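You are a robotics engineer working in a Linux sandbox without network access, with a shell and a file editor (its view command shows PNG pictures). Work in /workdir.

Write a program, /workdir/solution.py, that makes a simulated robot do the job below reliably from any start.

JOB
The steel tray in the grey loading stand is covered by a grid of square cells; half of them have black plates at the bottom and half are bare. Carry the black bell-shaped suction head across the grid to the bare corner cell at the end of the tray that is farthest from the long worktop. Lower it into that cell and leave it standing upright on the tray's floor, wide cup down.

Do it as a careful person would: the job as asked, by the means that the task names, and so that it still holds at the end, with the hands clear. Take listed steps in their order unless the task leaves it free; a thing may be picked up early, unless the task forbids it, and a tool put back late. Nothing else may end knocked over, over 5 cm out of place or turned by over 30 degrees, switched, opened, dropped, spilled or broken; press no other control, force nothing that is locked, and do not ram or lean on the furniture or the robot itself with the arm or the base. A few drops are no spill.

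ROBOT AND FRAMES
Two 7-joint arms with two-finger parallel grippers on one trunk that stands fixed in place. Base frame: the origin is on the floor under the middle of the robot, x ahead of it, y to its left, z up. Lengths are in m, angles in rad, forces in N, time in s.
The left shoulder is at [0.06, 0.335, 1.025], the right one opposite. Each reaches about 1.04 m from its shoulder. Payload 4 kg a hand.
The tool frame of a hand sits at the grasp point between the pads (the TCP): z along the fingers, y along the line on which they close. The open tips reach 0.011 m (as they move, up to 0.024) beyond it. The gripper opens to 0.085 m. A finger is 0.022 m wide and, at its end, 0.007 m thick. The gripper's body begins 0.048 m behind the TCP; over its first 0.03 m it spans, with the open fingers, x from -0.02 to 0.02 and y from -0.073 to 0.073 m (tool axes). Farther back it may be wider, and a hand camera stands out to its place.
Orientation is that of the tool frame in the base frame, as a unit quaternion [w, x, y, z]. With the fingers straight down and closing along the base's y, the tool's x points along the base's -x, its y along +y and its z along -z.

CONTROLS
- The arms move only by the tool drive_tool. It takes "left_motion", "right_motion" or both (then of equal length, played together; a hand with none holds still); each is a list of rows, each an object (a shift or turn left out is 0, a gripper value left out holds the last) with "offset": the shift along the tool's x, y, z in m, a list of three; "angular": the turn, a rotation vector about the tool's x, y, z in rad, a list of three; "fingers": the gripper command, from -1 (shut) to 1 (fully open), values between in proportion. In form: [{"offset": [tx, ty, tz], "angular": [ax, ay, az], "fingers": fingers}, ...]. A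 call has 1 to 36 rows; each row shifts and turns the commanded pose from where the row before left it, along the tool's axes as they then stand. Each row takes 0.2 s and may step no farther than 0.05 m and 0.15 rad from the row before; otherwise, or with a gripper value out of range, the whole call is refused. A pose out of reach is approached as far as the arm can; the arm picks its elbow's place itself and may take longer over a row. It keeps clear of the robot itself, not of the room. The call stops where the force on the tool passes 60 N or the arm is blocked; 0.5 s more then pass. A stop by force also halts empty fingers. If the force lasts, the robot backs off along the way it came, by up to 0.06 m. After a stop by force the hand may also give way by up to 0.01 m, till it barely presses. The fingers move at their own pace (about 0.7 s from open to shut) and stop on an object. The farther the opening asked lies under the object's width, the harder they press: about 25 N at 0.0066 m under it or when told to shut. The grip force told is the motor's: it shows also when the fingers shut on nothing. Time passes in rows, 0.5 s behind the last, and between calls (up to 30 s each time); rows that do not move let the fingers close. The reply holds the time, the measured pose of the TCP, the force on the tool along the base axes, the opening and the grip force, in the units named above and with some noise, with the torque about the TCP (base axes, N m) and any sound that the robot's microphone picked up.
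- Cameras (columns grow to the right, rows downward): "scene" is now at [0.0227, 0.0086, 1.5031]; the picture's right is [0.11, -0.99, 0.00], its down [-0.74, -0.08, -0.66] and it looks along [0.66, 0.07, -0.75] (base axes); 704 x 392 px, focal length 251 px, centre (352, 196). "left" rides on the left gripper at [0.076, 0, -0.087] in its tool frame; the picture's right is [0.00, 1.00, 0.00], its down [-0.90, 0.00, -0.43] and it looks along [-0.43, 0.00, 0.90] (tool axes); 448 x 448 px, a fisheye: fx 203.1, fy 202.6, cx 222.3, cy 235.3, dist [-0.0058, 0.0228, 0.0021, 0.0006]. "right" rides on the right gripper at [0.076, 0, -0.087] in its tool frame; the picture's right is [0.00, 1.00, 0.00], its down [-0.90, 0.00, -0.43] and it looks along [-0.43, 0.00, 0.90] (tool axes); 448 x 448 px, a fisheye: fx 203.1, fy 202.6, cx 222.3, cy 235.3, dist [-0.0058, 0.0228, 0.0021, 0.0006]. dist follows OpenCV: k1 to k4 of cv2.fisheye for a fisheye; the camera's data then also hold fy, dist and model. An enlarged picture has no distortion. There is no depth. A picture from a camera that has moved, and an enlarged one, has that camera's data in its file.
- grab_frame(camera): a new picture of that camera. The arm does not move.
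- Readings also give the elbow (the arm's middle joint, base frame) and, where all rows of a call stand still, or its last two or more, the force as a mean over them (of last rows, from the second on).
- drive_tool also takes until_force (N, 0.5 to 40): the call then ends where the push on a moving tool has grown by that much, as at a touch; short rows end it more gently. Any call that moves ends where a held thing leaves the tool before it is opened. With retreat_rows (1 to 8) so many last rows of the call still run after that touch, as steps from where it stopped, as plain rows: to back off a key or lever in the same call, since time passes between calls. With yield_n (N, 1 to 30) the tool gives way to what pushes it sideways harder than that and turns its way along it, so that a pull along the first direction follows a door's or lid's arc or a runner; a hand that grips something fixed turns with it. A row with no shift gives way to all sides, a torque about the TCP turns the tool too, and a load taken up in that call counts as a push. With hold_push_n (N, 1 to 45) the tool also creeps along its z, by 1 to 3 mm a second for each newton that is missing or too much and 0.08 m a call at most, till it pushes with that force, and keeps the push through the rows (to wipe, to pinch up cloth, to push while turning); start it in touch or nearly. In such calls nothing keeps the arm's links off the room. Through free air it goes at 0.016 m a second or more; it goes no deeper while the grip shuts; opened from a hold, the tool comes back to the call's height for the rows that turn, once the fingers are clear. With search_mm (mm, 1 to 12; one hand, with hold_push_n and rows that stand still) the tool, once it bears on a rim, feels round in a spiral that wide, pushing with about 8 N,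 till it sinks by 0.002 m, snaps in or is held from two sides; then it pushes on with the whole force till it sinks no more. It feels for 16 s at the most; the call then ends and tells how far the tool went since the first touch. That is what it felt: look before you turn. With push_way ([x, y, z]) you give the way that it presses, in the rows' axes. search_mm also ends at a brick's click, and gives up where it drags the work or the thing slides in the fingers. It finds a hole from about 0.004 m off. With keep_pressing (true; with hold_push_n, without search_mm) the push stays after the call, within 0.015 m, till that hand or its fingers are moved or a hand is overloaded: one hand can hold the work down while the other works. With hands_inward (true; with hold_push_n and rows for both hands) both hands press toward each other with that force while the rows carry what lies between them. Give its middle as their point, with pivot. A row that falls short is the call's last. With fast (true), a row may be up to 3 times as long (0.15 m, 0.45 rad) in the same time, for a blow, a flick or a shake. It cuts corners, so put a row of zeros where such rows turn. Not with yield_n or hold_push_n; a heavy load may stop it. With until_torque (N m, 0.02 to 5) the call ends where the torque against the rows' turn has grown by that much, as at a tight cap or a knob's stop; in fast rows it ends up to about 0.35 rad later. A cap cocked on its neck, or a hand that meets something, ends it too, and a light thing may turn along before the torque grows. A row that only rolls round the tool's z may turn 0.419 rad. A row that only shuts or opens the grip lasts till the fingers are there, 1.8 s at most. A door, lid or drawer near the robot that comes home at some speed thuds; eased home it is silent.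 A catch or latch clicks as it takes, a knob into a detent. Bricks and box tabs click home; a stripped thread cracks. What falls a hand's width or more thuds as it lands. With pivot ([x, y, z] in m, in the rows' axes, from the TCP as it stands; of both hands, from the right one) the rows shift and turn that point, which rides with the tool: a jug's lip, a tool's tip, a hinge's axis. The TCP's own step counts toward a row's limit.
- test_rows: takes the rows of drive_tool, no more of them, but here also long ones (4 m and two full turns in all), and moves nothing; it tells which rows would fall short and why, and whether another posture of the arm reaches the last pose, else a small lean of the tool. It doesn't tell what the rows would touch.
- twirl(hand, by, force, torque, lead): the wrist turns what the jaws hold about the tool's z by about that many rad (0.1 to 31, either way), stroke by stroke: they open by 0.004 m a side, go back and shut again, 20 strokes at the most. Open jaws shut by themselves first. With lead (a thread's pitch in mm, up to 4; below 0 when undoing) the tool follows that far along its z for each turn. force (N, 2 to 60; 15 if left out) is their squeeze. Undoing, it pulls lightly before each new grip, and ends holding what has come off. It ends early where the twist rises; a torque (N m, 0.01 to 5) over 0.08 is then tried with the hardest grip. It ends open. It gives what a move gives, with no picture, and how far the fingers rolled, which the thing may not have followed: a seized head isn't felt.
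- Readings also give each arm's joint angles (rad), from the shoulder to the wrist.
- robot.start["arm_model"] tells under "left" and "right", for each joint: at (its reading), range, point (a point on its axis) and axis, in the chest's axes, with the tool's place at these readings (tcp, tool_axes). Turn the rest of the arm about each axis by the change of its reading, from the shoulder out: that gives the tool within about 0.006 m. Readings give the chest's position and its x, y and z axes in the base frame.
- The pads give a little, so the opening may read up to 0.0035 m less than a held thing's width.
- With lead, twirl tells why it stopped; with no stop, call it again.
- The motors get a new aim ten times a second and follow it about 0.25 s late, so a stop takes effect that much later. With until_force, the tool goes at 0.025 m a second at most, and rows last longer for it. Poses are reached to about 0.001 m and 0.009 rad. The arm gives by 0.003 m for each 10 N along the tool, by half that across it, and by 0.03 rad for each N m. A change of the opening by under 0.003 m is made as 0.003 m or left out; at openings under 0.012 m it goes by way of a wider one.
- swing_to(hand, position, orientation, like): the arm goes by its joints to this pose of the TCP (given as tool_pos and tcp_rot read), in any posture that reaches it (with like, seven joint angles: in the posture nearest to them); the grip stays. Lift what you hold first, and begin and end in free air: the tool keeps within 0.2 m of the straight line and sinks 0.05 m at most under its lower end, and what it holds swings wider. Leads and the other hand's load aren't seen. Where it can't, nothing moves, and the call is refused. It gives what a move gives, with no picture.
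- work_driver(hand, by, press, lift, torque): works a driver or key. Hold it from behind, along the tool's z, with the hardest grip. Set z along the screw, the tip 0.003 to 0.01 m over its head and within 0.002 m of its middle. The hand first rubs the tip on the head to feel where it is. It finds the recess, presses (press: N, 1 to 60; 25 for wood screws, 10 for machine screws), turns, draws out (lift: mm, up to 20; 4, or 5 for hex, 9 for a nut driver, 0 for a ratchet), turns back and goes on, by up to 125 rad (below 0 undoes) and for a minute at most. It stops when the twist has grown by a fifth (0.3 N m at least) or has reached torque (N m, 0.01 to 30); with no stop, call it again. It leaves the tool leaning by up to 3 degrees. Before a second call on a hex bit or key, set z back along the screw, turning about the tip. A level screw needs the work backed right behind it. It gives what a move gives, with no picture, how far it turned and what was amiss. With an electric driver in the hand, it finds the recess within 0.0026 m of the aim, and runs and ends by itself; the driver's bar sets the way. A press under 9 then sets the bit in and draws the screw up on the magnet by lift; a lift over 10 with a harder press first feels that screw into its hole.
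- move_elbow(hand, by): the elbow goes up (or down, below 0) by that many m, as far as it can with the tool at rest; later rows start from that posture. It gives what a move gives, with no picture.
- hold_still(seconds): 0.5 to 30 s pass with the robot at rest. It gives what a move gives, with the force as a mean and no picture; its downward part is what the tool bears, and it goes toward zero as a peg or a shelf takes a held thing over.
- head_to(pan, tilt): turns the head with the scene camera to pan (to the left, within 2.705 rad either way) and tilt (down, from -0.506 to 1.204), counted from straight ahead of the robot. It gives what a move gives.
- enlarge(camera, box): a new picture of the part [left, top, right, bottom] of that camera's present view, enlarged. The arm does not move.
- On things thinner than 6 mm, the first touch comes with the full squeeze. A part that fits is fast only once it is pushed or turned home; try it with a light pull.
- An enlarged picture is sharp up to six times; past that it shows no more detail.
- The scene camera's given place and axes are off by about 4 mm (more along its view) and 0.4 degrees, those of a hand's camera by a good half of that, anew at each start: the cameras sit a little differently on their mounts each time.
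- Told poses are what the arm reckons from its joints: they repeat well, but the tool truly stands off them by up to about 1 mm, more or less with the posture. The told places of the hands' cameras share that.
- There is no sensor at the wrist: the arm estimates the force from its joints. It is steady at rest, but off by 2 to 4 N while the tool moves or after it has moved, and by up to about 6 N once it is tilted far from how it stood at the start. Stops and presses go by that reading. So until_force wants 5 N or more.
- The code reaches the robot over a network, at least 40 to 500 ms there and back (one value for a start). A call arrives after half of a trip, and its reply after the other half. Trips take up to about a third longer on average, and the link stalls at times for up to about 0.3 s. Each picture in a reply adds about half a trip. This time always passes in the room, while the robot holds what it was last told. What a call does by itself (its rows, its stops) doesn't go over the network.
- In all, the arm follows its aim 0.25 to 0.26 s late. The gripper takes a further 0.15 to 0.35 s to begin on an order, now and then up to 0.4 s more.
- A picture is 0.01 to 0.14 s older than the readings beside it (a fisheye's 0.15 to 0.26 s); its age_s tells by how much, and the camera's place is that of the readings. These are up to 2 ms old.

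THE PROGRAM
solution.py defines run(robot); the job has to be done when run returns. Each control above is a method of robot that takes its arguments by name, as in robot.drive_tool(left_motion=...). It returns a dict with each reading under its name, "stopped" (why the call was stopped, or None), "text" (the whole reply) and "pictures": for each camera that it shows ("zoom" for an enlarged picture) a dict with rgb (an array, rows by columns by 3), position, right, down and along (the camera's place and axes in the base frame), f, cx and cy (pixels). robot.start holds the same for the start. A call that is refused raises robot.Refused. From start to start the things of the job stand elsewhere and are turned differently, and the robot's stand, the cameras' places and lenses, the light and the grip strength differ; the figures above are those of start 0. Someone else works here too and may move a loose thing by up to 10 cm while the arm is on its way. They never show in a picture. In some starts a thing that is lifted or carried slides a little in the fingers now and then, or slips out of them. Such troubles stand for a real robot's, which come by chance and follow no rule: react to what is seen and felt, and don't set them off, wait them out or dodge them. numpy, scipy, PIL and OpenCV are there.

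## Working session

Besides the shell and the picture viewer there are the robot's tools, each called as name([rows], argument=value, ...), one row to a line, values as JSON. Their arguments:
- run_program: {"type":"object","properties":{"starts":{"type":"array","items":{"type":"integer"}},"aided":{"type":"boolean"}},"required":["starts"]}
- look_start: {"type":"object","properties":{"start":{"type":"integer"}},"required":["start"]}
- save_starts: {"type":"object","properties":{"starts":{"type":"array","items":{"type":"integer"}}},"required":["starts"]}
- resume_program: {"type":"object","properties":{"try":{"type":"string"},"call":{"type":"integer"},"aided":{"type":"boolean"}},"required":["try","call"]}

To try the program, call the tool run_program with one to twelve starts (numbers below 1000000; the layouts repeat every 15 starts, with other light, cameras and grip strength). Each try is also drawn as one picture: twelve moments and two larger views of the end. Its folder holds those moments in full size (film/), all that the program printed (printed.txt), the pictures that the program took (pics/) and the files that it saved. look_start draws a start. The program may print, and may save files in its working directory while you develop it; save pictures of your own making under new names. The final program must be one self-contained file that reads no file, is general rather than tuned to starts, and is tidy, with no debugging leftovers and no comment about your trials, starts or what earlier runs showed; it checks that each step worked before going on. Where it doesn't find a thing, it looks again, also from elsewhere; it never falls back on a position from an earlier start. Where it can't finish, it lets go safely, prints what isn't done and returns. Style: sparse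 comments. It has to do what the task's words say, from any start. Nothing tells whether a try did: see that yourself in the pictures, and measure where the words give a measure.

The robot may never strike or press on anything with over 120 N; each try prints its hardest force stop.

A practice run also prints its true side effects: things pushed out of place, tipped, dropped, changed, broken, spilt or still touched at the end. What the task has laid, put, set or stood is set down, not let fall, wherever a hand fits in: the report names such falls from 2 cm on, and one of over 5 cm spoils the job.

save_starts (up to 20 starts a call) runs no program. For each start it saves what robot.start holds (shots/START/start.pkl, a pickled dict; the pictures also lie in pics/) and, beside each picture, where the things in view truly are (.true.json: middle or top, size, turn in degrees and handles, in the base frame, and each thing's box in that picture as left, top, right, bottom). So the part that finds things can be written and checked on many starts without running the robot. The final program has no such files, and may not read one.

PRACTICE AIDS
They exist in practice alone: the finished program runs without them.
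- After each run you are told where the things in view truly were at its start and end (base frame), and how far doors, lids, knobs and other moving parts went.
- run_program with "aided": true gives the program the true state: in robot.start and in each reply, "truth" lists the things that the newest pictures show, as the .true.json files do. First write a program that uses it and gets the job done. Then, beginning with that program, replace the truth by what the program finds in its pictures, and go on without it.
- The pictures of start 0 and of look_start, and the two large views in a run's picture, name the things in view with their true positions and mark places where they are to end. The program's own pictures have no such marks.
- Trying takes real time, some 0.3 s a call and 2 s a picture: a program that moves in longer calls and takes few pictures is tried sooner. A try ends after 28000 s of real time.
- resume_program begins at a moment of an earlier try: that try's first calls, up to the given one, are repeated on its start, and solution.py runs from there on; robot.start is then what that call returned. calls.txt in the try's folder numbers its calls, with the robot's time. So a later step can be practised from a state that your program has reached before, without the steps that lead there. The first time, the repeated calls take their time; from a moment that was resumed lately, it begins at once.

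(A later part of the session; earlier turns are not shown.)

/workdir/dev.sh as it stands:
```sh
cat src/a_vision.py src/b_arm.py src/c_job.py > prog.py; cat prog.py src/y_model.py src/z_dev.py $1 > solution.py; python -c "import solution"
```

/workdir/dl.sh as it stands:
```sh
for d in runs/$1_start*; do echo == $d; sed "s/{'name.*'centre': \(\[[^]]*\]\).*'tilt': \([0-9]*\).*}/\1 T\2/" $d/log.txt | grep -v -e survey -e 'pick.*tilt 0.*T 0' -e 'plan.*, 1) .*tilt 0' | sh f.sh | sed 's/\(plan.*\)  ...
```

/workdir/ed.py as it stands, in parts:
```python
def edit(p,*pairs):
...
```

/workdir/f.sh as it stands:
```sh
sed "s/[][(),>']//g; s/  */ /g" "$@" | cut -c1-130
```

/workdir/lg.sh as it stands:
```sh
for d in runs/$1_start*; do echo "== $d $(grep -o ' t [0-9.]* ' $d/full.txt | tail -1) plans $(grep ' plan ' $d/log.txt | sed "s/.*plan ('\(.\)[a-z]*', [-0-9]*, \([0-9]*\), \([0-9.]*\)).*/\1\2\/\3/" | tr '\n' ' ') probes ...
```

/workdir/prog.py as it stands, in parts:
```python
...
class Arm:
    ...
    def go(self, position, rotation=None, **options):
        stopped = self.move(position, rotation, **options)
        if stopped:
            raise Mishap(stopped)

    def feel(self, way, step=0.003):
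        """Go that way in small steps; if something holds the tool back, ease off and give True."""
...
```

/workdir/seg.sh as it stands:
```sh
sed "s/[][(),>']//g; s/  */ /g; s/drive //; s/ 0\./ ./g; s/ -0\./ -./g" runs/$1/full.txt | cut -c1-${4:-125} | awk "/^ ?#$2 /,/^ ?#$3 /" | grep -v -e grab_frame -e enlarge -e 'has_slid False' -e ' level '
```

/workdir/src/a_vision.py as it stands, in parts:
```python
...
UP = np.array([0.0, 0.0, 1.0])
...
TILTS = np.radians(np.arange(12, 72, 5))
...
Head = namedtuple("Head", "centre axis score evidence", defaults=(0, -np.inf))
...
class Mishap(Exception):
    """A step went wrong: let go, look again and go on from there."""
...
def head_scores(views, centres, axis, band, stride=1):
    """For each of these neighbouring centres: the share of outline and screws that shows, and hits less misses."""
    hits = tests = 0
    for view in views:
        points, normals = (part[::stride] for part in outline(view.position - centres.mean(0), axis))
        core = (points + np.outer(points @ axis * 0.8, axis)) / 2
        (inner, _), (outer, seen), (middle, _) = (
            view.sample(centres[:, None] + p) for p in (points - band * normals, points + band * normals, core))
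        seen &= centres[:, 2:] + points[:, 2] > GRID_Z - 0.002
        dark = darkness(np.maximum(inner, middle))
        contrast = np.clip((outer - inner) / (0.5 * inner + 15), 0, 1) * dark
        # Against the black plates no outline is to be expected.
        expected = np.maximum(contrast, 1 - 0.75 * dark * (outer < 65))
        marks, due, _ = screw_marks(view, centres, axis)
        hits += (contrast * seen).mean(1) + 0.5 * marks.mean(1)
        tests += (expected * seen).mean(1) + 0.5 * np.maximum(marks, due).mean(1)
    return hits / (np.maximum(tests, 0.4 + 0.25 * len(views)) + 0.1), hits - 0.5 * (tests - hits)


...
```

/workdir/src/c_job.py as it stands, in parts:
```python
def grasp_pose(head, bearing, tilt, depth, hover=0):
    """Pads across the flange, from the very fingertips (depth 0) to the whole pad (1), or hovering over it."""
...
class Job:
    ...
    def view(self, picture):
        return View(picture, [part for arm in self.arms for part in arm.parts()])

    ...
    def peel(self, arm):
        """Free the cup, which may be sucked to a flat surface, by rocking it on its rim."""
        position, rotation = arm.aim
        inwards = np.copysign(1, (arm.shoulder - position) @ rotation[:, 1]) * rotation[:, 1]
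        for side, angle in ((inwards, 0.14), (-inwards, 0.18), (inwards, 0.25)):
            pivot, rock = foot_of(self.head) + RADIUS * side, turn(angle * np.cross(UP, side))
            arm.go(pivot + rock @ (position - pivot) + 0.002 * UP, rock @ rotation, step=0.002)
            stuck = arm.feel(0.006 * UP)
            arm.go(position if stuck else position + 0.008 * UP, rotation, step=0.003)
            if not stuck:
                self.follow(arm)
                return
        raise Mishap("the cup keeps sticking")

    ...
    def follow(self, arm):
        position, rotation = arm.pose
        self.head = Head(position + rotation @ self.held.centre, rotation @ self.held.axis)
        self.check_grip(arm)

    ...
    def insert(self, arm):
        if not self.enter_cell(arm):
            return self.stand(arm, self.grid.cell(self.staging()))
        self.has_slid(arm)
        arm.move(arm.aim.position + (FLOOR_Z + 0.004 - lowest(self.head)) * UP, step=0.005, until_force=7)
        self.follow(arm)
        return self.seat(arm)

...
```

run_program(starts=[3,20,21,25,26,27], aided=true)

```text
start 3: the program ran to its end; ended at 114 s after 73 calls; force stops 0; side effects: none; picture: runs/021_start3/film.png
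truly, at the start (base frame, m): suction head middle [0.518, 0.16, 0.89], turned -33.0 degrees; first outer open grid cell top [0.693, -0.153, 0.795], turned 135.0 degrees; loading stand middle [0.711, 0.001, 0.43], turned 135.0 degrees; disc deburrer plug middle [0.25, 0.467, 0.912], turned 135.0 degrees
truly, at the end (base frame, m): suction head middle [0.694, -0.152, 0.825], turned -62.0 degrees; first outer open grid cell top [0.693, -0.153, 0.795], turned 135.0 degrees; loading stand middle [0.711, 0.001, 0.43], turned 135.0 degrees; machined bush middle [0.419, 0.642, 0.902], turned 135.0 degrees; disc deburrer plug middle [0.25, 0.467, 0.912], turned 135.0 degrees; disc deburrer cord middle [0.286, 0.524, 0.896]; square cover plate middle [0.615, 0.553, 0.871], turned 131.0 degrees; machined bush middle [0.467, 0.689, 0.902], turned 135.0 degrees; finished part carrier middle [0.396, 0.665, 0.876], turned 135.0 degrees; red-ringed short bush middle [0.373, 0.688, 0.902], turned 135.0 degrees; abrasive disc middle [0.175, 0.599, 0.961], turned to 0.0 degrees (shut 0.0, open 360.0); square cover plate middle [0.691, 0.48, 0.871], turned 136.0 degrees; machined bush middle [0.421, 0.735, 0.902], turned 135.0 degrees
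truly, parts that move: abrasive disc turns from 0 (shut) to 360 (open) degrees: 0 at the start, 0 to 0 on the way, 0 at the end; vent button slides from 0 (shut) to 3 (open) mm: -0 at the start, -0 to -0 on the way, -0 at the end; sliding carrier plate slides from 0 (shut) to 240 (open) mm: 0 at the start, 0 to 0 on the way, 0 at the end

start 20: the program ran to its end; ended at 101 s after 78 calls; force stops 0; side effects: none; picture: runs/021_start20/film.png
truly, at the start (base frame, m): suction head middle [0.742, 0.366, 0.89], turned -16.0 degrees; first outer open grid cell top [0.764, -0.153, 0.795], turned 135.0 degrees; loading stand middle [0.782, 0.001, 0.43], turned 135.0 degrees; disc deburrer plug middle [0.321, 0.467, 0.912], turned 135.0 degrees; disc deburrer cord middle [0.357, 0.524, 0.896]; black nest plate middle [0.697, 0.009, 0.8], turned 135.0 degrees; abrasive disc middle [0.245, 0.599, 0.961], turned to 0.0 degrees (shut 0.0, open 360.0); vent button middle [0.742, 0.366, 0.922], slid to -0.0 (shut 0.0, open 0.003)
truly, at the end (base frame, m): suction head middle [0.764, -0.152, 0.825], turned -50.0 degrees; first outer open grid cell top [0.764, -0.153, 0.795], turned 135.0 degrees; loading stand middle [0.782, 0.001, 0.43], turned 135.0 degrees; disc deburrer plug middle [0.321, 0.467, 0.912], turned 135.0 degrees; disc deburrer cord middle [0.357, 0.524, 0.896]; machined bush middle [0.49, 0.642, 0.902], turned 135.0 degrees; abrasive disc middle [0.245, 0.599, 0.961], turned to 0.0 degrees (shut 0.0, open 360.0); red-ringed short bush middle [0.444, 0.688, 0.902], turned 135.0 degrees; finished part carrier middle [0.467, 0.665, 0.876], turned 135.0 degrees; machined bush middle [0.537, 0.689, 0.902], turned 135.0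 degrees; square cover plate middle [0.622, 0.617, 0.871], turned 131.0 degrees; machined bush middle [0.491, 0.735, 0.902], turned 135.0 degrees; square cover plate middle [0.697, 0.544, 0.871], turned 136.0 degrees
truly, parts that move: abrasive disc turns from 0 (shut) to 360 (open) degrees: 0 at the start, 0 to 0 on the way, 0 at the end; vent button slides from 0 (shut) to 3 (open) mm: -0 at the start, -0 to -0 on the way, -0 at the end; sliding carrier plate slides from 0 (shut) to 240 (open) mm: 0 at the start, 0 to 0 on the way, 0 at the end

start 21: the program ran to its end; ended at 106 s after 96 calls; force stops 0; side effects: none; picture: runs/021_start21/film.png
truly, at the start (base frame, m): suction head middle [0.671, 0.291, 0.89], turned 14.0 degrees; first outer open grid cell top [0.728, -0.188, 0.795], turned 135.0 degrees; loading stand middle [0.746, -0.034, 0.43], turned 135.0 degrees; abrasive disc middle [0.21, 0.564, 0.961], turned to 0.0 degrees (shut 0.0, open 360.0); disc deburrer cord middle [0.321, 0.489, 0.896]; disc deburrer plug middle [0.286, 0.431, 0.912], turned 135.0 degrees; red-ringed short bush middle [0.408, 0.652, 0.902], turned 135.0 degrees; machined bush middle [0.454, 0.606, 0.902], turned 135.0 degrees; finished part carrier middle [0.431, 0.629, 0.876], turned 135.0 degrees; machined bush middle [0.456, 0.7, 0.902], turned 135.0 degrees; machined bush middle [0.502, 0.654, 0.902], turned 135.0 degrees; parts scale middle [0.339, 0.82, 0.879], turned 135.0 degrees; reject bin middle [0.057, 0.778, 0.915], turned 135.0 degrees; parts scale tare button middle [0.361, 0.92, 0.889], slid to -0.0 (shut 0.0, open 0.002); lid middle [0.219, 0.955, 0.933], turned 135.0 degrees; black nest plate middle [0.662, -0.026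, 0.8], turned 135.0 degrees
truly, at the end (base frame, m): suction head middle [0.73, -0.187, 0.825], turned -15.0 degrees; first outer open grid cell top [0.728, -0.188, 0.795], turned 135.0 degrees; loading stand middle [0.746, -0.034, 0.43], turned 135.0 degrees; machined bush middle [0.454, 0.606, 0.902], turned 135.0 degrees; disc deburrer plug middle [0.286, 0.431, 0.912], turned 135.0 degrees; disc deburrer cord middle [0.321, 0.489, 0.896]; machined bush middle [0.502, 0.654, 0.902], turned 135.0 degrees; red-ringed short bush middle [0.408, 0.652, 0.902], turned 135.0 degrees; finished part carrier middle [0.431, 0.629, 0.876], turned 135.0 degrees; abrasive disc middle [0.21, 0.564, 0.961], turned to 0.0 degrees (shut 0.0, open 360.0); machined bush middle [0.456, 0.7, 0.902], turned 135.0 degrees; square cover plate middle [0.653, 0.569, 0.871], turned 131.0 degrees; square cover plate middle [0.729, 0.496, 0.871], turned 136.0 degrees
truly, parts that move: abrasive disc turns from 0 (shut) to 360 (open) degrees: 0 at the start, 0 to 0 on the way, 0 at the end; parts scale tare button slides from 0 (shut) to 2 (open) mm: -0 at the start, -0 to -0 on the way, -0 at the end; vent button slides from 0 (shut) to 3 (open) mm: -0 at the start, -0 to -0 on the way, -0 at the end; sliding carrier plate slides from 0 (shut) to 240 (open) mm: 0 at the start, 0 to 0 on the way, 0 at the end

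start 25: the program ran to its end; ended at 104 s after 78 calls; force stops 0; side effects: none; picture: runs/021_start25/film.png
truly, at the start (base frame, m): suction head middle [0.703, 0.284, 0.89], turned -96.0 degrees; first outer open grid cell top [0.728, -0.188, 0.795], turned 135.0 degrees; loading stand middle [0.746, -0.034, 0.43], turned 135.0 degrees; abrasive disc middle [0.21, 0.564, 0.961], turned to 0.0 degrees (shut 0.0, open 360.0); disc deburrer cord middle [0.321, 0.489, 0.896]; disc deburrer plug middle [0.286, 0.431, 0.912], turned 135.0 degrees; red-ringed short bush middle [0.408, 0.652, 0.902], turned 135.0 degrees; machined bush middle [0.454, 0.606, 0.902], turned 135.0 degrees; finished part carrier middle [0.431, 0.629, 0.876], turned 135.0 degrees; machined bush middle [0.456, 0.7, 0.902], turned 135.0 degrees; machined bush middle [0.502, 0.654, 0.902], turned 135.0 degrees; parts scale middle [0.339, 0.82, 0.879], turned 135.0 degrees; black nest plate middle [0.662, -0.026, 0.8], turned 135.0 degrees; reject bin middle [0.057, 0.778, 0.915], turned 135.0 degrees; parts scale tare button middle [0.361, 0.92, 0.889], slid to -0.0 (shut 0.0, open 0.002)
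truly, at the end (base frame, m): suction head middle [0.729, -0.187, 0.825], turned -120.0 degrees; first outer open grid cell top [0.728, -0.188, 0.795], turned 135.0 degrees; loading stand middle [0.746, -0.034, 0.43], turned 135.0 degrees; machined bush middle [0.454, 0.606, 0.902], turned 135.0 degrees; disc deburrer plug middle [0.286, 0.431, 0.912], turned 135.0 degrees; disc deburrer cord middle [0.321, 0.489, 0.896]; machined bush middle [0.502, 0.654, 0.902], turned 135.0 degrees; red-ringed short bush middle [0.408, 0.652, 0.902], turned 135.0 degrees; finished part carrier middle [0.431, 0.629, 0.876], turned 135.0 degrees; abrasive disc middle [0.21, 0.564, 0.961], turned to 0.0 degrees (shut 0.0, open 360.0); machined bush middle [0.456, 0.7, 0.902], turned 135.0 degrees; square cover plate middle [0.683, 0.598, 0.871], turned 131.0 degrees; square cover plate middle [0.759, 0.525, 0.871], turned 136.0 degrees
truly, parts that move: abrasive disc turns from 0 (shut) to 360 (open) degrees: 0 at the start, 0 to 0 on the way, 0 at the end; parts scale tare button slides from 0 (shut) to 2 (open) mm: -0 at the start, -0 to -0 on the way, -0 at the end; vent button slides from 0 (shut) to 3 (open) mm: -0 at the start, -0 to -0 on the way, -0 at the end; sliding carrier plate slides from 0 (shut) to 240 (open) mm: 0 at the start, 0 to 0 on the way, 0 at the end

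start 26: the program ran to its end; ended at 114 s after 82 calls; force stops 0; side effects: none; picture: runs/021_start26/film.png
truly, at the start (base frame, m): suction head middle [0.653, 0.157, 0.89], turned -160.0 degrees; first outer open grid cell top [0.764, -0.224, 0.795], turned 135.0 degrees; loading stand middle [0.782, -0.07, 0.43], turned 135.0 degrees; abrasive disc middle [0.245, 0.528, 0.961], turned to 0.0 degrees (shut 0.0, open 360.0); disc deburrer cord middle [0.357, 0.453, 0.896]; disc deburrer plug middle [0.321, 0.396, 0.912], turned 135.0 degrees; red-ringed short bush middle [0.444, 0.617, 0.902], turned 135.0 degrees; machined bush middle [0.49, 0.571, 0.902], turned 135.0 degrees; finished part carrier middle [0.467, 0.594, 0.876], turned 135.0 degrees; machined bush middle [0.491, 0.665, 0.902], turned 135.0 degrees; machined bush middle [0.537, 0.619, 0.902], turned 135.0 degrees; parts scale middle [0.375, 0.785, 0.879], turned 135.0 degrees; reject bin middle [0.092, 0.742, 0.915], turned 135.0 degrees; parts scale tare button middle [0.397, 0.885, 0.889], slid to -0.0 (shut 0.0, open 0.002); lid middle [0.255, 0.919, 0.933], turned 135.0 degrees
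truly, at the end (base frame, m): suction head middle [0.764, -0.223, 0.825], turned 170.0 degrees; first outer open grid cell top [0.764, -0.224, 0.795], turned 135.0 degrees; loading stand middle [0.782, -0.07, 0.43], turned 135.0 degrees; machined bush middle [0.49, 0.571, 0.902], turned 135.0 degrees; disc deburrer cord middle [0.357, 0.453, 0.896]; disc deburrer plug middle [0.321, 0.396, 0.912], turned 135.0 degrees; abrasive disc middle [0.245, 0.528, 0.961], turned to 0.0 degrees (shut 0.0, open 360.0); red-ringed short bush middle [0.444, 0.617, 0.902], turned 135.0 degrees; finished part carrier middle [0.467, 0.594, 0.876], turned 135.0 degrees; machined bush middle [0.537, 0.619, 0.902], turned 135.0 degrees; machined bush middle [0.491, 0.665, 0.902], turned 135.0 degrees; parts scale middle [0.375, 0.785, 0.879], turned 135.0 degrees; square cover plate middle [0.757, 0.601, 0.871], turned 131.0 degrees
truly, parts that move: abrasive disc turns from 0 (shut) to 360 (open) degrees: 0 at the start, 0 to 0 on the way, 0 at the end; parts scale tare button slides from 0 (shut) to 2 (open) mm: -0 at the start, -0 to -0 on the way, -0 at the end; vent button slides from 0 (shut) to 3 (open) mm: -0 at the start, -0 to -0 on the way, -0 at the end; sliding carrier plate slides from 0 (shut) to 240 (open) mm: 0 at the start, 0 to 0 on the way, 0 at the end

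start 27: the program ran to its end; ended at 119 s after 74 calls; force stops 0; side effects: none; picture: runs/021_start27/film.png
truly, at the start (base frame, m): suction head middle [0.646, 0.251, 0.89], turned -55.0 degrees; first outer open grid cell top [0.728, -0.188, 0.795], turned 135.0 degrees; loading stand middle [0.746, -0.034, 0.43], turned 135.0 degrees; abrasive disc middle [0.21, 0.564, 0.961], turned to 0.0 degrees (shut 0.0, open 360.0); disc deburrer plug middle [0.286, 0.431, 0.912], turned 135.0 degrees; disc deburrer cord middle [0.321, 0.489, 0.896]; red-ringed short bush middle [0.408, 0.652, 0.902], turned 135.0 degrees; machined bush middle [0.454, 0.606, 0.902], turned 135.0 degrees; finished part carrier middle [0.431, 0.629, 0.876], turned 135.0 degrees; machined bush middle [0.456, 0.7, 0.902], turned 135.0 degrees; machined bush middle [0.502, 0.654, 0.902], turned 135.0 degrees; parts scale middle [0.339, 0.82, 0.879], turned 135.0 degrees; reject bin middle [0.057, 0.778, 0.915], turned 135.0 degrees
truly, at the end (base frame, m): suction head middle [0.728, -0.187, 0.825], turned -85.0 degrees; first outer open grid cell top [0.728, -0.188, 0.795], turned 135.0 degrees; loading stand middle [0.746, -0.034, 0.43], turned 135.0 degrees; machined bush middle [0.454, 0.606, 0.902], turned 135.0 degrees; disc deburrer plug middle [0.286, 0.431, 0.912], turned 135.0 degrees; disc deburrer cord middle [0.321, 0.489, 0.896]; machined bush middle [0.502, 0.654, 0.902], turned 135.0 degrees; red-ringed short bush middle [0.408, 0.652, 0.902], turned 135.0 degrees; finished part carrier middle [0.431, 0.629, 0.876], turned 135.0 degrees; abrasive disc middle [0.21, 0.564, 0.961], turned to 0.0 degrees (shut 0.0, open 360.0); machined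 bush middle [0.456, 0.7, 0.902], turned 135.0 degrees; square cover plate middle [0.663, 0.578, 0.871], turned 131.0 degrees; square cover plate middle [0.738, 0.505, 0.871], turned 136.0 degrees
truly, parts that move: abrasive disc turns from 0 (shut) to 360 (open) degrees: 0 at the start, 0 to 0 on the way, 0 at the end; vent button slides from 0 (shut) to 3 (open) mm: -0 at the start, -0 to -0 on the way, -0 at the end; sliding carrier plate slides from 0 (shut) to 240 (open) mm: 0 at the start, 0 to 0 on the way, 0 at the end
```

```bash
cd /workdir && sh lg.sh 021; for d in runs/021_*; do echo == $d; grep -B9 -A5 -m1 ' peel ' $d/full.txt | sed "s/[][(),>']//g; s/  */ /g; s/drive //; s/ 0\./ ./g; s/ -0\./ -./g" | grep -v -e grab_frame -e enlarge -e ' pick ' | cut -c1-130; done
```

```text
== runs/021_start20  t 100.7  plans l27/1 l32/0  probes 1 stuck 0 slid 0 grid 1
== runs/021_start21  t 105.5  plans r37/1 r12/0  probes 3 stuck 0 slid 0 grid 1
== runs/021_start25  t 103.6  plans r42/1 r12/0  probes 1 stuck 0 slid 1 grid 1
== runs/021_start26  t 113.7  plans r22/1 r12/0  probes 2 stuck 0 slid 0 grid 1
== runs/021_start27  t 118.7  plans r27/1 r12/0  probes 1 stuck 0 slid 0 grid 1
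== runs/021_start3  t 113.8  plans r12/1 r12/0  probes 1 stuck 0 slid 1 grid 1
== runs/021_start20
 #14 l 1 t 26.6 .7426 .3656 .9025 F .3 1.8 -1.0 w .0624 T .742 .366 .89 0 
 #15 l 1 t 28.4 .7425 .3652 .9026 F .3 1.8 -.9 w .0564 T .742 .366 .89 0 
#16 t28 sight idx 5.3 5.9 z0.890 tilt 0 s0.83 | err 1.4 -1.2 -. T 0
 #17 l 5 t 30.6 .7426 .3713 .9073 F -.6 1.1 -2.1 w .0564 T .742 .37 .895 8 
 #18 l 1 t 31.5 .7425 .3712 .9107 F -.7 1.1 -2.4 w .0564 T .742 .37 .898 8 
 #19 l 1 t 32.4 .7426 .3713 .9134 F -.5 1.1 -2.9 w .0564 T .742 .37 .901 8 
#19 feel l . . 6. -.4 -.1 False
 #20 l 3 t 33.8 .7427 .3652 .91 F -1.2 1.7 -2.6 w .0564 T .742 .366 .897 0 
#20 t34 peel idx 5.3 5.9 z0.897 tilt 0 s0.00 | err 1.6 -1.3 .4 T 0
 #21 l 3 t 35.1 .7427 .3657 .9271 F -1.1 1.1 -4.0 w .0564 T .742 .366 .914 0 
#22 t35 sight . . .2 .2 -. .2 idx 5.3 5.9 z0.915 tilt 0 s0.00 | err 1.6 -.7 .5 T 0
#22 t35 has_slid False idx 5.3 5.9 z0.915 tilt 0 s0.00 | err 1.6 -.7 .5 T 0
== runs/021_start21
 #14 r 1 t 32.8 .668 .2922 .9022 F .6 -1.4 2.5 w .0624 T .671 .291 .89 0 
 #15 r 1 t 34.5 .6692 .2902 .9036 F .5 -6.4 4.0 w .0564 T .671 .291 .89 1 
#16 t34 sight idx 4.5 5.8 z0.890 tilt 0 s0.89 | err -3.5 2.5 -. T 1
 #17 r 5 t 36.3 .6629 .2965 .9075 F -.1 -1.8 2.8 w .0564 T .665 .297 .894 8 
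 #18 r 1 t 37.1 .6627 .2972 .9109 F 1.2 -1.9 1.5 w .0564 T .665 .297 .898 8 
 #19 r 1 t 37.9 .6628 .297 .9136 F 1.2 -.6 .0 w .0564 T .665 .297 .9 8 
#19 feel r . . 6. -.4 -.1 False
 #20 r 3 t 39.1 .6673 .2923 .9107 F .8 -1.1 1.0 w .0564 T .669 .294 .897 0 
#20 t39 peel idx 4.5 5.9 z0.897 tilt 0 s0.00 | err -3.5 1.6 .1 T 0
 #21 r 3 t 40.2 .6676 .292 .9284 F .7 .0 .1 w .0564 T .669 .293 .915 0 
#22 t40 sight . .1 .2 -.9 -.4 .3 idx 4.5 5.9 z0.915 tilt 0 s0.00 | err -3.2 1.3 -.2 T 0
#22 t40 has_slid False idx 4.5 5.9 z0.915 tilt 0 s0.00 | err -3.2 1.3 -.2 T 0
== runs/021_start25
 #14 r 1 t 36.0 .7033 .2884 .9037 F -.2 .6 .8 w .0624 T .703 .284 .89 0 
 #15 r 1 t 37.8 .7046 .2863 .9049 F 1.7 -2.2 1.8 w .0561 T .703 .285 .89 0 
#16 t38 sight idx 4.8 5.4 z0.890 tilt 0 s0.80 | err -. 3.9 . T 0
 #17 r 5 t 39.8 .708 .2836 .9086 F -.6 -.4 1.1 w .0561 T .705 .283 .894 8 
 #18 r 1 t 40.7 .707 .2836 .9115 F .5 -1.1 1.9 w .0561 T .704 .283 .897 8 
 #19 r 1 t 41.5 .707 .2838 .9146 F -.1 .9 .5 w .0561 T .704 .283 .9 8 
#19 feel r . . 6. .1 . False
 #20 r 3 t 43.0 .7038 .2879 .911 F -2.0 1.6 .2 w .0561 T .702 .286 .897 0 
#20 t43 peel idx 4.8 5.5 z0.896 tilt 0 s0.00 | err .1 4.6 -.9 T 0
 #21 r 3 t 44.2 .7032 .2881 .931 F .8 -.5 .4 w .0561 T .701 .286 .916 0 
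#22 t44 sight . . .2 .1 -.2 .3 idx 4.8 5.5 z0.916 tilt 0 s0.00 | err .5 4.8 .1 T 0
#22 t44 has_slid False idx 4.8 5.5 z0.916 tilt 0 s0.00 | err .5 4.8 .1 T 0
== runs/021_start26
 #14 r 1 t 35.7 .6561 .1597 .9022 F -1.5 .4 -.9 w .0619 T .653 .157 .89 0 
 #15 r 1 t 37.5 .6556 .1592 .9027 F .4 -.9 1.1 w .0565 T .652 .157 .89 0 
#16 t38 sight idx 2.9 5.3 z0.890 tilt 0 s0.83 | err 2.5 2.6 . T 0
 #17 r 5 t 40.6 .6593 .1549 .9077 F 1.7 -.8 -1.2 w .0565 T .655 .154 .895 8 
 #18 r 1 t 42.3 .6597 .155 .9105 F 1.7 -.2 -2.2 w .0565 T .655 .154 .898 8 
 #19 r 1 t 43.2 .6598 .1551 .9136 F .1 -.8 -1.5 w .0565 T .656 .154 .901 8 
#19 feel r . . 6. .2 .1 False
 #20 r 3 t 44.6 .6551 .1593 .9096 F -1.0 2.7 -2.3 w .0565 T .652 .157 .897 0 
#20 t45 peel idx 2.9 5.4 z0.897 tilt 0 s0.00 | err 1.9 2.6 -.1 T 0
 #21 r 3 t 46.0 .6555 .1595 .9275 F .3 -.3 -1.5 w .0565 T .652 .157 .915 0 
#22 t46 sight . . .1 -.1 . .1 idx 2.9 5.4 z0.915 tilt 0 s0.00 | err 2.3 2.9 -.2 T 0
#22 t46 has_slid False idx 2.9 5.4 z0.915 tilt 0 s0.00 | err 2.3 2.9 -.2 T 0
== runs/021_start27
 #14 r 1 t 39.8 .6369 .2464 .9021 F 1.5 .4 .8 w .0623 T .638 .244 .89 0 
 #15 r 1 t 42.0 .6383 .2451 .9032 F 1.1 -3.0 2.7 w .056 T .638 .245 .89 0 
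#16 t42 sight idx 3.7 5.7 z0.890 tilt 0 s0.85 | err -1.1 1.9 . T 0
 #17 r 5 t 44.6 .6323 .251 .9082 F .5 .3 -.1 w .056 T .633 .249 .895 8 
 #18 r 1 t 45.7 .6326 .251 .9111 F .9 -.8 -.3 w .056 T .633 .249 .898 8 
 #19 r 1 t 46.9 .6326 .2509 .9139 F -.4 -.1 -.2 w .056 T .633 .249 .901 8 
#19 feel r . . 6. .1 .3 False
 #20 r 3 t 48.4 .637 .2461 .9107 F .4 .4 .6 w .056 T .636 .246 .898 0 
#20 t48 peel idx 3.7 5.7 z0.898 tilt 0 s0.00 | err -.5 1.9 -.5 T 0
 #21 r 3 t 49.9 .637 .2465 .928 F .7 -.1 -.1 w .056 T .636 .246 .915 0 
#22 t50 sight .1 . -. -.6 .1 . idx 3.7 5.7 z0.915 tilt 0 s0.00 | err -.4 2.3 -.2 T 0
#22 t50 has_slid False idx 3.7 5.7 z0.915 tilt 0 s0.00 | err -.4 2.3 -.2 T 0
== runs/021_start3
 #14 r 1 t 34.5 .5326 .1828 .9027 F -.6 -2.2 -.1 w .0623 T .531 .184 .89 0 
 #15 r 1 t 36.6 .5318 .1839 .9035 F -3.4 -.9 .7 w .0556 T .531 .184 .89 0 
#16 t37 sight idx 1.9 5.4 z0.890 tilt 0 s0.92 | err 1.6 -1.2 . T 0
 #17 r 5 t 39.4 .5386 .1783 .9088 F .9 -1.8 1.4 w .0556 T .537 .179 .892 4 
 #18 r 1 t 40.5 .5373 .1787 .91 F .5 -.9 -1.3 w .0556 T .536 .18 .893 5 
 #19 r 1 t 41.6 .5375 .1788 .9133 F -.1 -.8 -1.8 w .0556 T .536 .18 .896 4 
#19 feel r . . 6. 1.8 1.5 False
 #20 r 3 t 43.2 .5335 .1828 .9103 F .1 -1.1 -2.3 w .0556 T .534 .182 .893 4 
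#20 t43 peel idx 1.9 5.4 z0.897 tilt 0 s0.00 | err .3 -.3 3.8 T 4
 #21 r 3 t 44.7 .5325 .1829 .9279 F .1 -.3 -1.7 w .0556 T .533 .182 .911 4 
#22 t45 sight -.5 -.7 3.6 3. -.9 3.4 idx 1.9 5.4 z0.914 tilt 0 s0.00 | err .3 -.2 3.4 T 4
```

```bash
cd /workdir && sed -i "s/^SEED, KINDS.*/SEED, KINDS = 1, 'araacc'/" e7.py && sh dev.sh e7.py
```

```text
(no output)
```

run_program(starts=[18,8,10,2], aided=true)

```text
start 18: the program ran to its end; ended at 170 s after 137 calls; force stops 0; side effects: none; picture: runs/022_start18/film.png
truly, at the start (base frame, m): suction head middle [0.518, 0.16, 0.89], turned -33.0 degrees; first outer open grid cell top [0.693, -0.153, 0.795], turned 135.0 degrees; loading stand middle [0.711, 0.001, 0.43], turned 135.0 degrees; vent button middle [0.518, 0.16, 0.922], slid to -0.0 (shut 0.0, open 0.003); disc deburrer plug middle [0.25, 0.467, 0.912], turned 135.0 degrees; black nest plate middle [0.626, 0.009, 0.8], turned 135.0 degrees; disc deburrer cord middle [0.286, 0.524, 0.896]
truly, at the end (base frame, m): suction head middle [0.694, -0.154, 0.825], turned -52.0 degrees; first outer open grid cell top [0.693, -0.153, 0.795], turned 135.0 degrees; loading stand middle [0.711, 0.001, 0.43], turned 135.0 degrees; vent button middle [0.694, -0.154, 0.857], slid to -0.0 (shut 0.0, open 0.003); steel cell grid middle [0.742, 0.033, 0.817], turned 135.0 degrees; black nest plate middle [0.627, 0.009, 0.8], turned 135.0 degrees; steel parts tray middle [0.743, 0.034, 0.812], turned 135.0 degrees; sliding carrier plate middle [0.761, 0.045, 0.826], slid to 0.0 (shut 0.0, open 0.24); machined bush middle [0.419, 0.642, 0.902], turned 135.0 degrees; disc deburrer plug middle [0.25, 0.467, 0.912], turned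 135.0 degrees; disc deburrer cord middle [0.286, 0.524, 0.896]; black nest plate middle [0.766, 0.148, 0.8], turned 135.0 degrees; square cover plate middle [0.615, 0.553, 0.871], turned 131.0 degrees; machined bush middle [0.467, 0.689, 0.902], turned 135.0 degrees; finished part carrier middle [0.396, 0.665, 0.876], turned 135.0 degrees; red-ringed short bush middle [0.373, 0.688, 0.902], turned 135.0 degrees
truly, parts that move: vent button slides from 0 (shut) to 3 (open) mm: -0 at the start, -0 to -0 on the way, -0 at the end; abrasive disc turns from 0 (shut) to 360 (open) degrees: 0 at the start, 0 to 0 on the way, 0 at the end; sliding carrier plate slides from 0 (shut) to 240 (open) mm: 0 at the start, 0 to 0 on the way, 0 at the end

start 8: the program ran to its end; ended at 205 s after 182 calls; force stops 0; side effects: none; picture: runs/022_start8/film.png
truly, at the start (base frame, m): suction head middle [0.424, 0.047, 0.89], turned -138.0 degrees; first outer open grid cell top [0.728, -0.188, 0.795], turned 135.0 degrees; loading stand middle [0.746, -0.034, 0.43], turned 135.0 degrees; vent button middle [0.424, 0.047, 0.922], slid to -0.0 (shut 0.0, open 0.003); black nest plate middle [0.662, -0.026, 0.8], turned 135.0 degrees; disc deburrer plug middle [0.286, 0.431, 0.912], turned 135.0 degrees; steel cell grid middle [0.777, -0.003, 0.817], turned 135.0 degrees; disc deburrer cord middle [0.321, 0.489, 0.896]; sliding carrier plate middle [0.796, 0.01, 0.826], slid to 0.0 (shut 0.0, open 0.24); steel parts tray middle [0.778, -0.001, 0.812], turned 135.0 degrees
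truly, at the end (base frame, m): suction head middle [0.729, -0.187, 0.825], turned 162.0 degrees; first outer open grid cell top [0.728, -0.188, 0.795], turned 135.0 degrees; loading stand middle [0.746, -0.034, 0.43], turned 135.0 degrees; vent button middle [0.729, -0.187, 0.857], slid to -0.0 (shut 0.0, open 0.003); steel cell grid middle [0.777, -0.003, 0.817], turned 135.0 degrees; black nest plate middle [0.662, -0.026, 0.8], turned 135.0 degrees; steel parts tray middle [0.778, -0.001, 0.812], turned 135.0 degrees; sliding carrier plate middle [0.796, 0.01, 0.826], slid to 0.0 (shut 0.0, open 0.24); machined bush middle [0.454, 0.606, 0.902], turned 135.0 degrees; disc deburrer plug middle [0.286, 0.431, 0.912], turned 135.0 degrees; disc deburrer cord middle [0.321, 0.489, 0.896]; machined bush middle [0.502, 0.654, 0.902], turned 135.0 degrees; red-ringed short bush middle [0.408, 0.652, 0.902], turned 135.0 degrees; black nest plate middle [0.801, 0.113, 0.8], turned 135.0 degrees; finished part carrier middle [0.431, 0.629, 0.876], turned 135.0 degrees; abrasive disc middle [0.21, 0.564, 0.961], turned to 0.0 degrees (shut 0.0, open 360.0)
truly, parts that move: vent button slides from 0 (shut) to 3 (open) mm: -0 at the start, -0 to -0 on the way, -0 at the end; sliding carrier plate slides from 0 (shut) to 240 (open) mm: 0 at the start, 0 to 0 on the way, 0 at the end; abrasive disc turns from 0 (shut) to 360 (open) degrees: 0 at the start, 0 to 0 on the way, 0 at the end

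start 10: the program ran to its end; ended at 387 s after 275 calls; force stops 0; side effects: none; picture: runs/022_start10/film.png
truly, at the start (base frame, m): suction head middle [0.703, 0.284, 0.89], turned -96.0 degrees; first outer open grid cell top [0.728, -0.188, 0.795], turned 135.0 degrees; loading stand middle [0.746, -0.034, 0.43], turned 135.0 degrees; abrasive disc middle [0.21, 0.564, 0.961], turned to 0.0 degrees (shut 0.0, open 360.0); disc deburrer cord middle [0.321, 0.489, 0.896]; disc deburrer plug middle [0.286, 0.431, 0.912], turned 135.0 degrees; red-ringed short bush middle [0.408, 0.652, 0.902], turned 135.0 degrees; machined bush middle [0.454, 0.606, 0.902], turned 135.0 degrees; finished part carrier middle [0.431, 0.629, 0.876], turned 135.0 degrees; machined bush middle [0.456, 0.7, 0.902], turned 135.0 degrees; machined bush middle [0.502, 0.654, 0.902], turned 135.0 degrees; parts scale middle [0.339, 0.82, 0.879], turned 135.0 degrees; reject bin middle [0.057, 0.778, 0.915], turned 135.0 degrees; parts scale tare button middle [0.361, 0.92, 0.889], slid to -0.0 (shut 0.0, open 0.002); lid middle [0.219, 0.955, 0.933], turned 135.0 degrees; sample tin middle [0.219, 0.955, 0.9], turned 135.0 degrees
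truly, at the end (base frame, m): suction head middle [0.733, -0.193, 0.825], turned -89.0 degrees; first outer open grid cell top [0.728, -0.188, 0.795], turned 135.0 degrees; loading stand middle [0.746, -0.034, 0.43], turned 135.0 degrees; black nest plate middle [0.662, -0.026, 0.8], turned 135.0 degrees; vent button middle [0.733, -0.193, 0.857], slid to -0.0 (shut 0.0, open 0.003); steel cell grid middle [0.777, -0.003, 0.817], turned 135.0 degrees; steel parts tray middle [0.778, -0.001, 0.812], turned 135.0 degrees; sliding carrier plate middle [0.796, 0.01, 0.826], slid to 0.0 (shut 0.0, open 0.24); black nest plate middle [0.801, 0.113, 0.8], turned 135.0 degrees
truly, parts that move: abrasive disc turns from 0 (shut) to 360 (open) degrees: 0 at the start, 0 to 0 on the way, 0 at the end; parts scale tare button slides from 0 (shut) to 2 (open) mm: -0 at the start, -0 to -0 on the way, -0 at the end; vent button slides from 0 (shut) to 3 (open) mm: -0 at the start, -0 to -0 on the way, -0 at the end; sliding carrier plate slides from 0 (shut) to 240 (open) mm: 0 at the start, 0 to 0 on the way, 0 at the end
solution.py:322: RuntimeWarning: Mean of empty slice.
  hits += (contrast * seen).mean(1) + 0.5 * marks.mean(1)
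  ret = um.true_divide(
solution.py:323: RuntimeWarning: Mean of empty slice.
  tests += (expected * seen).mean(1) + 0.5 * np.maximum(marks, due).mean(1)

start 2: the program ran to its end; ended at 132 s after 108 calls; force stops 0; side effects: none; picture: runs/022_start2/film.png
truly, at the start (base frame, m): suction head middle [0.513, 0.197, 0.89], turned 61.0 degrees; first outer open grid cell top [0.693, -0.153, 0.795], turned 135.0 degrees; loading stand middle [0.711, 0.001, 0.43], turned 135.0 degrees; vent button middle [0.513, 0.197, 0.922], slid to -0.0 (shut 0.0, open 0.003); black nest plate middle [0.626, 0.009, 0.8], turned 135.0 degrees; disc deburrer plug middle [0.25, 0.467, 0.912], turned 135.0 degrees
truly, at the end (base frame, m): suction head middle [0.691, -0.158, 0.825], turned 2.0 degrees; first outer open grid cell top [0.693, -0.153, 0.795], turned 135.0 degrees; loading stand middle [0.711, 0.001, 0.43], turned 135.0 degrees; black nest plate middle [0.627, 0.009, 0.8], turned 135.0 degrees; vent button middle [0.691, -0.158, 0.857], slid to -0.0 (shut 0.0, open 0.003); steel cell grid middle [0.742, 0.033, 0.817], turned 135.0 degrees; steel parts tray middle [0.743, 0.034, 0.812], turned 135.0 degrees; sliding carrier plate middle [0.761, 0.045, 0.826], slid to 0.0 (shut 0.0, open 0.24); black nest plate middle [0.766, 0.148, 0.8], turned 135.0 degrees
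truly, parts that move: vent button slides from 0 (shut) to 3 (open) mm: -0 at the start, -0 to -0 on the way, -0 at the end; abrasive disc turns from 0 (shut) to 360 (open) degrees: 0 at the start, 0 to 0 on the way, 0 at the end; sliding carrier plate slides from 0 (shut) to 240 (open) mm: 0 at the start, 0 to 0 on the way, 0 at the end
```

```bash
cd /workdir && sh dl.sh 022 | grep -v ' peel .*T 0' | cut -c1-140; grep -c 'feel . \[0. 0. 6.\].*True' runs/022*/full.txt
```

```text
== runs/022_start10
GRID 0.777 -0.003 0.817 0
DROP a 0.626 -0.009 0.835 T0 0.8 3.1
#30 t57 find_head idx 0.8 3.1 z0.835 tilt 0 s0.86 | err 2.5 0.7 0. T 0
#30 t57 plan right 30 12 0.3
GRID 0.777 -0.004 0.817 0
GRID 0.777 -0.004 0.818 0
GRID 0.777 -0.004 0.817 0
GRID 0.777 -0.004 0.818 0
GRID 0.777 -0.004 0.817 0
#45 t82 peel idx 0.8 3. z0.843 tilt 0 s0.00 | err 2.5 1.1 0.3 T 2
#45 t82 pick idx 0.8 3. z0.843 tilt 0 s0.00 | err 2.5 1.1 0.3 T 2
GRID 0.777 -0.003 0.817 0
#59 t93 has_slid True idx 1. 3. z0.875 tilt 3 s0.85 | err 3.2 1.7 -0.4 T 2
#59 t93 leave_cell idx 1. 3. z0.875 tilt 3 s0.85 | err 3.2 1.7 -0.4 T 2
#63 t97 has_slid True idx 1. 3. z0.887 tilt 3 s0.86 | err 3.1 1.2 -0.1 T 2
#67 t101 has_slid True idx 1.5 2.5 z0.883 tilt 1 s0.87 | err 3.3 0.8 0.1 T 2
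#78 t112 find_head idx 1.5 2.5 z0.870 tilt 0 s0.86 | err 3.1 1.2 0. T 0
RECOVERED
DROP r 0.549 0.155 0.888 T89 1.7 5.7
#104 t146 find_head idx 1.8 5.7 z0.888 tilt 89 s0.80 | err 1.3 0.1 -0.3 T 89
#104 t146 plan left -125 37 1
#122 t182 pick idx 1.7 5.7 z0.889 tilt 90 s0.92 | err 0.3 -0.6 1.3 T 89
#126 t185 has_slid True idx 1.8 5.7 z0.902 tilt 89 s0.86 | err -2.7 1.6 -0.7 T 89
#139 t201 find_head idx 1.8 5.7 z0.890 tilt 0 s0.92 | err -0. 1.1 0. T 0
RECOVERED
DROP a 0.7 -0.143 0.87 T0 0.2 0.8
#166 t244 find_head idx 0.2 0.8 z0.870 tilt 0 s0.95 | err -1. -1.4 0. T 0
RECOVERED
#172 t254 pick idx 0.1 0.8 z0.870 tilt 0 s0.91 | err -0.5 -1.2 0. T 1
DROP a 0.676 -0.149 0.825 T0 -0.1 1. 
#182 t263 find_head idx -0.1 1. z0.825 tilt 0 s0.91 | err -0.5 -0.5 0. T 0
#182 t263 plan right 17 12 0
#200 t300 pick idx -0.2 1. z0.833 tilt 1 s0.00 | err 3.3 -0.1 -0.4 T 0
#216 t313 has_slid True idx 0. 1. z0.874 tilt 0 s0.92 | err 3.3 1.1 0.1 T 0
#216 t313 leave_cell idx 0. 1. z0.874 tilt 0 s0.92 | err 3.3 1.1 0.1 T 0
#220 t317 has_slid True idx 0. 1. z0.886 tilt 0 s0.92 | err 3.6 0.7 0.5 T 0
#233 t330 find_head idx 0.5 0.5 z0.870 tilt 0 s0.93 | err 3.6 -0.2 0. T 0
RECOVERED
DROP c 0.732 -0.172 0.87 T0 0.2 0.2
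#249 t350 find_head idx 0.2 0.1 z0.870 tilt 0 s0.89 | err 3.4 -0.1 0. T 0
RECOVERED
DROP c 0.73 -0.191 0.866 T16 -0.1 0. 
#275 t384 find_head idx 0. -0.1 z0.825 tilt 0 s0.84 | err 4.4 0.2 0. T 0
HOME
== runs/022_start18
GRID 0.742 0.033 0.817 0
DROP a 0.676 -0.066 0.87 T0 0.7 1.1
#30 t45 find_head idx 0.7 1.1 z0.870 tilt 0 s0.95 | err -0.5 0.3 0. T 0
RECOVERED
DROP r 0.548 0.227 0.89 T0 2.5 5.7
#46 t64 find_head idx 2.5 5.7 z0.890 tilt 0 s0.91 | err -2.5 -1.8 -0. T 0
RECOVERED
DROP a 0.583 0.023 0.87 T0 0.7 3.1
#66 t90 find_head idx 0.7 3.1 z0.870 tilt 0 s0.91 | err -0.7 0.4 -0. T 0
RECOVERED
DROP a 0.576 -0.006 0.87 T0 0.3 2.9
#82 t107 find_head idx 0.3 2.9 z0.870 tilt 0 s0.87 | err 0.2 0.3 0. T 0
RECOVERED
DROP c 0.692 -0.134 0.87 T0 0.2 0.2
#98 t126 find_head idx 0.2 0.2 z0.870 tilt 0 s0.95 | err -0.2 0.6 0. T 0
RECOVERED
DROP c 0.684 -0.159 0.825 T0 -0.2 0. 
#114 t143 find_head idx -0.2 0. z0.825 tilt 0 s0.93 | err 0.9 0.2 0. T 0
#114 t143 plan right 16 12 0
#131 t165 seat idx -0. -0. z0.833 tilt 0 s0.00 | err -1. 0.3 8.5 T 0
#137 t169 find_head idx -0. -0. z0.825 tilt 0 s0.92 | err -0.3 -0.4 0. T 0
HOME
== runs/022_start2
GRID 0.742 0.033 0.817 0
DROP a 0.599 0.012 0.87 T0 0.8 2.8
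#30 t44 find_head idx 0.7 2.8 z0.870 tilt 0 s0.89 | err -1.2 1.8 0. T 0
RECOVERED
#36 t51 pick idx 0.8 2.8 z0.870 tilt 0 s0.87 | err -0.4 1.3 0. T 1
DROP r 0.559 0.231 0.89 T0 2.6 5.6
#46 t61 find_head idx 2.6 5.6 z0.890 tilt 0 s0.87 | err -1.1 0.5 0. T 0
RECOVERED
DROP a 0.577 0.026 0.87 T0 0.7 3.2
#66 t85 find_head idx 0.7 3.2 z0.870 tilt 0 s0.86 | err -1.1 1.9 -0. T 0
RECOVERED
DROP a 0.641 -0.035 0.87 T0 0.7 1.8
#82 t102 find_head idx 0.7 1.8 z0.870 tilt 0 s0.90 | err -0.2 1.9 0. T 0
RECOVERED
DROP c 0.692 -0.151 0.868 T16 -0. -0.
#108 t131 find_head idx -0.1 -0. z0.825 tilt 0 s0.73 | err -1. 1.9 0. T 0
HOME
== runs/022_start8
GRID 0.777 -0.003 0.817 0
DROP a 0.687 -0.128 0.87 T0 0.2 1.1
#30 t49 find_head idx 0.2 1.1 z0.870 tilt 0 s0.93 | err 1.4 -0.3 0. T 0
RECOVERED
#36 t56 pick idx 0.2 1.1 z0.870 tilt 0 s0.91 | err 0.4 -2.1 0. T 2
DROP r 0.581 0.192 0.89 T0 2.5 5.8
#46 t67 find_head idx 2.5 5.7 z0.890 tilt 0 s0.89 | err 0. -1.5 0. T 0
RECOVERED
DROP a 0.72 -0.117 0.87 T0 0.7 0.9
#66 t90 find_head idx 0.7 0.9 z0.870 tilt 0 s0.93 | err 0.3 -1.8 0. T 0
RECOVERED
DROP a 0.737 -0.098 0.825 T0 1.1 0.9
#82 t106 find_head idx 1. 0.9 z0.825 tilt 0 s0.93 | err 0.8 -2. 0. T 0
#82 t106 plan right 19 12 0
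#110 t131 has_slid True idx 1. 1. z0.875 tilt 0 s0.90 | err -0. -1.1 0.6 T 0
#110 t131 leave_cell idx 1. 1. z0.875 tilt 0 s0.90 | err -0. -1.1 0.6 T 0
#114 t133 has_slid True idx 1. 1. z0.885 tilt 0 s0.89 | err 0.9 -1.4 -0.5 T 0
#127 t143 find_head idx 0.5 0.5 z0.870 tilt 0 s0.93 | err 1.1 -2. 0. T 0
RECOVERED
DROP c 0.73 -0.19 0.866 T16 -0. -0.
#153 t170 find_head idx -0.1 -0.1 z0.825 tilt 0 s0.82 | err 1.4 -1.4 -0. T 0
#153 t170 plan right 11 12 0
#176 t201 seat idx 0. 0. z0.833 tilt 0 s0.00 | err 0.7 -1.3 8.2 T 0
#182 t204 find_head idx 0. 0. z0.825 tilt 0 s0.92 | err 1.3 -1.5 0. T 0
HOME
runs/022_start10/full.txt:1
runs/022_start18/full.txt:0
runs/022_start2/full.txt:0
runs/022_start8/full.txt:0
```

```bash
cd /workdir && sh seg.sh 022_start10 36 46 140; echo; sh seg.sh 022_start10 183 201 140
```

```text
#36 t68 sight .1 5. 20.9 1.4 -23.8 22.3 idx .8 3. z0.835 tilt 0 s0.78 | err 3.6 1.7 . T 0
GRID .777 -.004 .817 0
 #37 r 6 t 70.9 .6333 -.0156 .8711 F -1.6 .0 -3.0 w .0568 T .629 -.013 .84 8 
 #38 r 1 t 72.0 .6332 -.0152 .8722 F .0 .4 -5.7 w .0568 T .629 -.013 .841 8 
GRID .777 -.004 .818 0
 #39 r 1 t 73.0 .6331 -.0154 .8727 F 2.5 1.8 -10.0 w .0568 T .629 -.013 .842 8 
GRID .777 -.004 .817 0
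 #40 r 1 t 74.0 .6338 -.0148 .8754 F 2.5 1.8 -3.1 w .0568 T .63 -.012 .844 8 
#40 feel r . . 6. 1.9 4.4 -1.4 True
 #41 r 4 t 75.6 .6289 -.0083 .8669 F 1.0 -.8 -1.7 w .0568 T .627 -.009 .836 1 
 #42 r 7 t 77.8 .6223 .0011 .8723 F 1.6 -.3 -2.0 w .0568 T .624 -.005 .841 11 
 #43 r 1 t 78.9 .6227 .0019 .8741 F 1.3 .7 -4.0 w .0568 T .624 -.004 .843 11 
GRID .777 -.004 .818 0
 #44 r 1 t 79.9 .6232 .0025 .8768 F 1.4 1.5 -6.7 w .0568 T .625 -.003 .846 11 
#44 feel r . . 6. 1.2 1.5 False
GRID .777 -.004 .817 0
 #45 r 5 t 81.7 .6282 -.0076 .8745 F .2 -.4 1.0 w .0568 T .627 -.009 .843 2 
#45 t82 peel idx .8 3. z0.843 tilt 0 s0.00 | err 2.5 1.1 .3 T 2
#45 t82 pick idx .8 3. z0.843 tilt 0 s0.00 | err 2.5 1.1 .3 T 2
 #46 r 1 t 82.7 .6305 -.0069 .8765 F -.4 -1.8 -1.1 w .0568 T .629 -.008 .845 2 

 #183 l 3 t 268.1 .6902 -.1309 .9615 F -.3 2.0 -1.9 w .0853 T .676 -.149 .825 0 
 #184 l 5 t 270.1 .6418 -.0945 1.02 F -.4 1.8 -2.4 w .0853 T .676 -.149 .825 0 
 #185 swing l 0 t 275.6 .4601 .4701 1.1704 F .6 2.4 -1.9 w .0853 T .676 -.149 .825 0 
 #186 swing r 0 t 280.9 .5532 -.1868 1.0204 F -1.7 -1.2 .7 w .0853 T .676 -.149 .825 0 
 #187 r 9 t 283.5 .6741 -.1503 .8932 F .1 -.3 .6 w .0853 T .676 -.149 .825 0 
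#188 t284 track idx -.1 1. z0.825 tilt 0 s0.91 | err 3.1 .7 . T 0
 #189 r 1 t 285.2 .677 -.148 .8944 F .1 -.9 1.1 w .0853 T .676 -.149 .825 0 
#190 t285 track idx -.1 1. z0.825 tilt 0 s0.92 | err 2.8 .7 . T 0
 #191 r 4 t 288.0 .6771 -.149 .8646 F 1.2 -1.9 -.5 w .0853 T .676 -.149 .825 0 
#192 t288 track idx -.1 1. z0.825 tilt 0 s0.90 | err 2.9 .8 . T 0
 #193 r 1 t 289.7 .6772 -.149 .865 F 1.1 -2.1 -.6 w .0853 T .676 -.149 .825 0 
 #194 r 1 t 291.1 .6781 -.1492 .8645 F .5 -2.2 -.9 w .0623 T .676 -.149 .825 0 
 #195 r 1 t 293.2 .6772 -.1484 .8655 F .3 .9 1.8 w .0563 T .676 -.149 .825 0 
#196 t293 sight -1.7 -4.7 28.4 -.8 -18.7 26.8 idx -.2 1. z0.825 tilt 0 s0.89 | err 2.9 .6 . T 0
 #197 r 6 t 295.8 .6809 -.1589 .8697 F .6 -.1 -1.9 w .0563 T .678 -.154 .83 8 
 #198 r 1 t 296.9 .6809 -.1589 .8726 F .5 .8 -1.8 w .0563 T .678 -.154 .832 8 
 #199 r 1 t 297.9 .6804 -.1589 .8759 F -.3 -.6 -2.8 w .0563 T .677 -.154 .836 8 
#199 feel r . . 6. .1 -.2 False
 #200 r 4 t 299.5 .6778 -.1487 .8731 F 1.9 -2.1 .3 w .0563 T .676 -.149 .833 0 
#200 t300 peel idx -.2 1. z0.833 tilt 1 s0.00 | err 3.3 -.1 -.4 T 0
#200 t300 pick idx -.2 1. z0.833 tilt 1 s0.00 | err 3.3 -.1 -.4 T 0
 #201 r 1 t 300.5 .6789 -.1478 .8763 F .6 -1.9 -1.8 w .0563 T .677 -.148 .836 0 
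```

```bash
cd /workdir && python - <<'E'
from ed import edit
edit('c_job.py',("            stuck = arm.feel(0.006 * UP)","        raise Mishap(\"the cup keeps",'''            arm.go(position + 0.005 * UP, rotation, step=0.003)
            if not arm.feel(0.0035 * UP, step=0.004):
                self.follow(arm)
                return
            arm.go(position)
'''))
edit('a_vision.py',("""    for view in views:
        probes = centres""","""    for view in views:
        centres = centres[np.linalg.norm(centres - view.position, axis=1) > 0.07]
        probes = centres"""))
E
sed -i 's/0. 0. 6.\\/0.  0.  3.5\\/' lg.sh; sh dev.sh; python -m pyflakes prog.py; awk 'length>120{print FILENAME": "FNR}' prog.py; python - <<'E'
import sys; sys.path.insert(0,'/workdir')
from prog import *
# distance from hand camera to head centre in all grasps
cam=np.array([0.076,0,-0.087])
for tilt in TILTS[::3]:
  for d in (0,1):
    p=grasp_pose(Head(np.zeros(3),UP),0,tilt,d); print(round(np.degrees(tilt)),d,round(np.linalg.norm(p.position+p.rotation@cam),3),end=' | ')
E
```

```text
12 0 0.15 | 12 1 0.126 | 27 0 0.153 | 27 1 0.127 | 42 0 0.154 | 42 1 0.128 | 57 0 0.154 | 57 1 0.129 | 
python3.13: No module named pyflakes
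```

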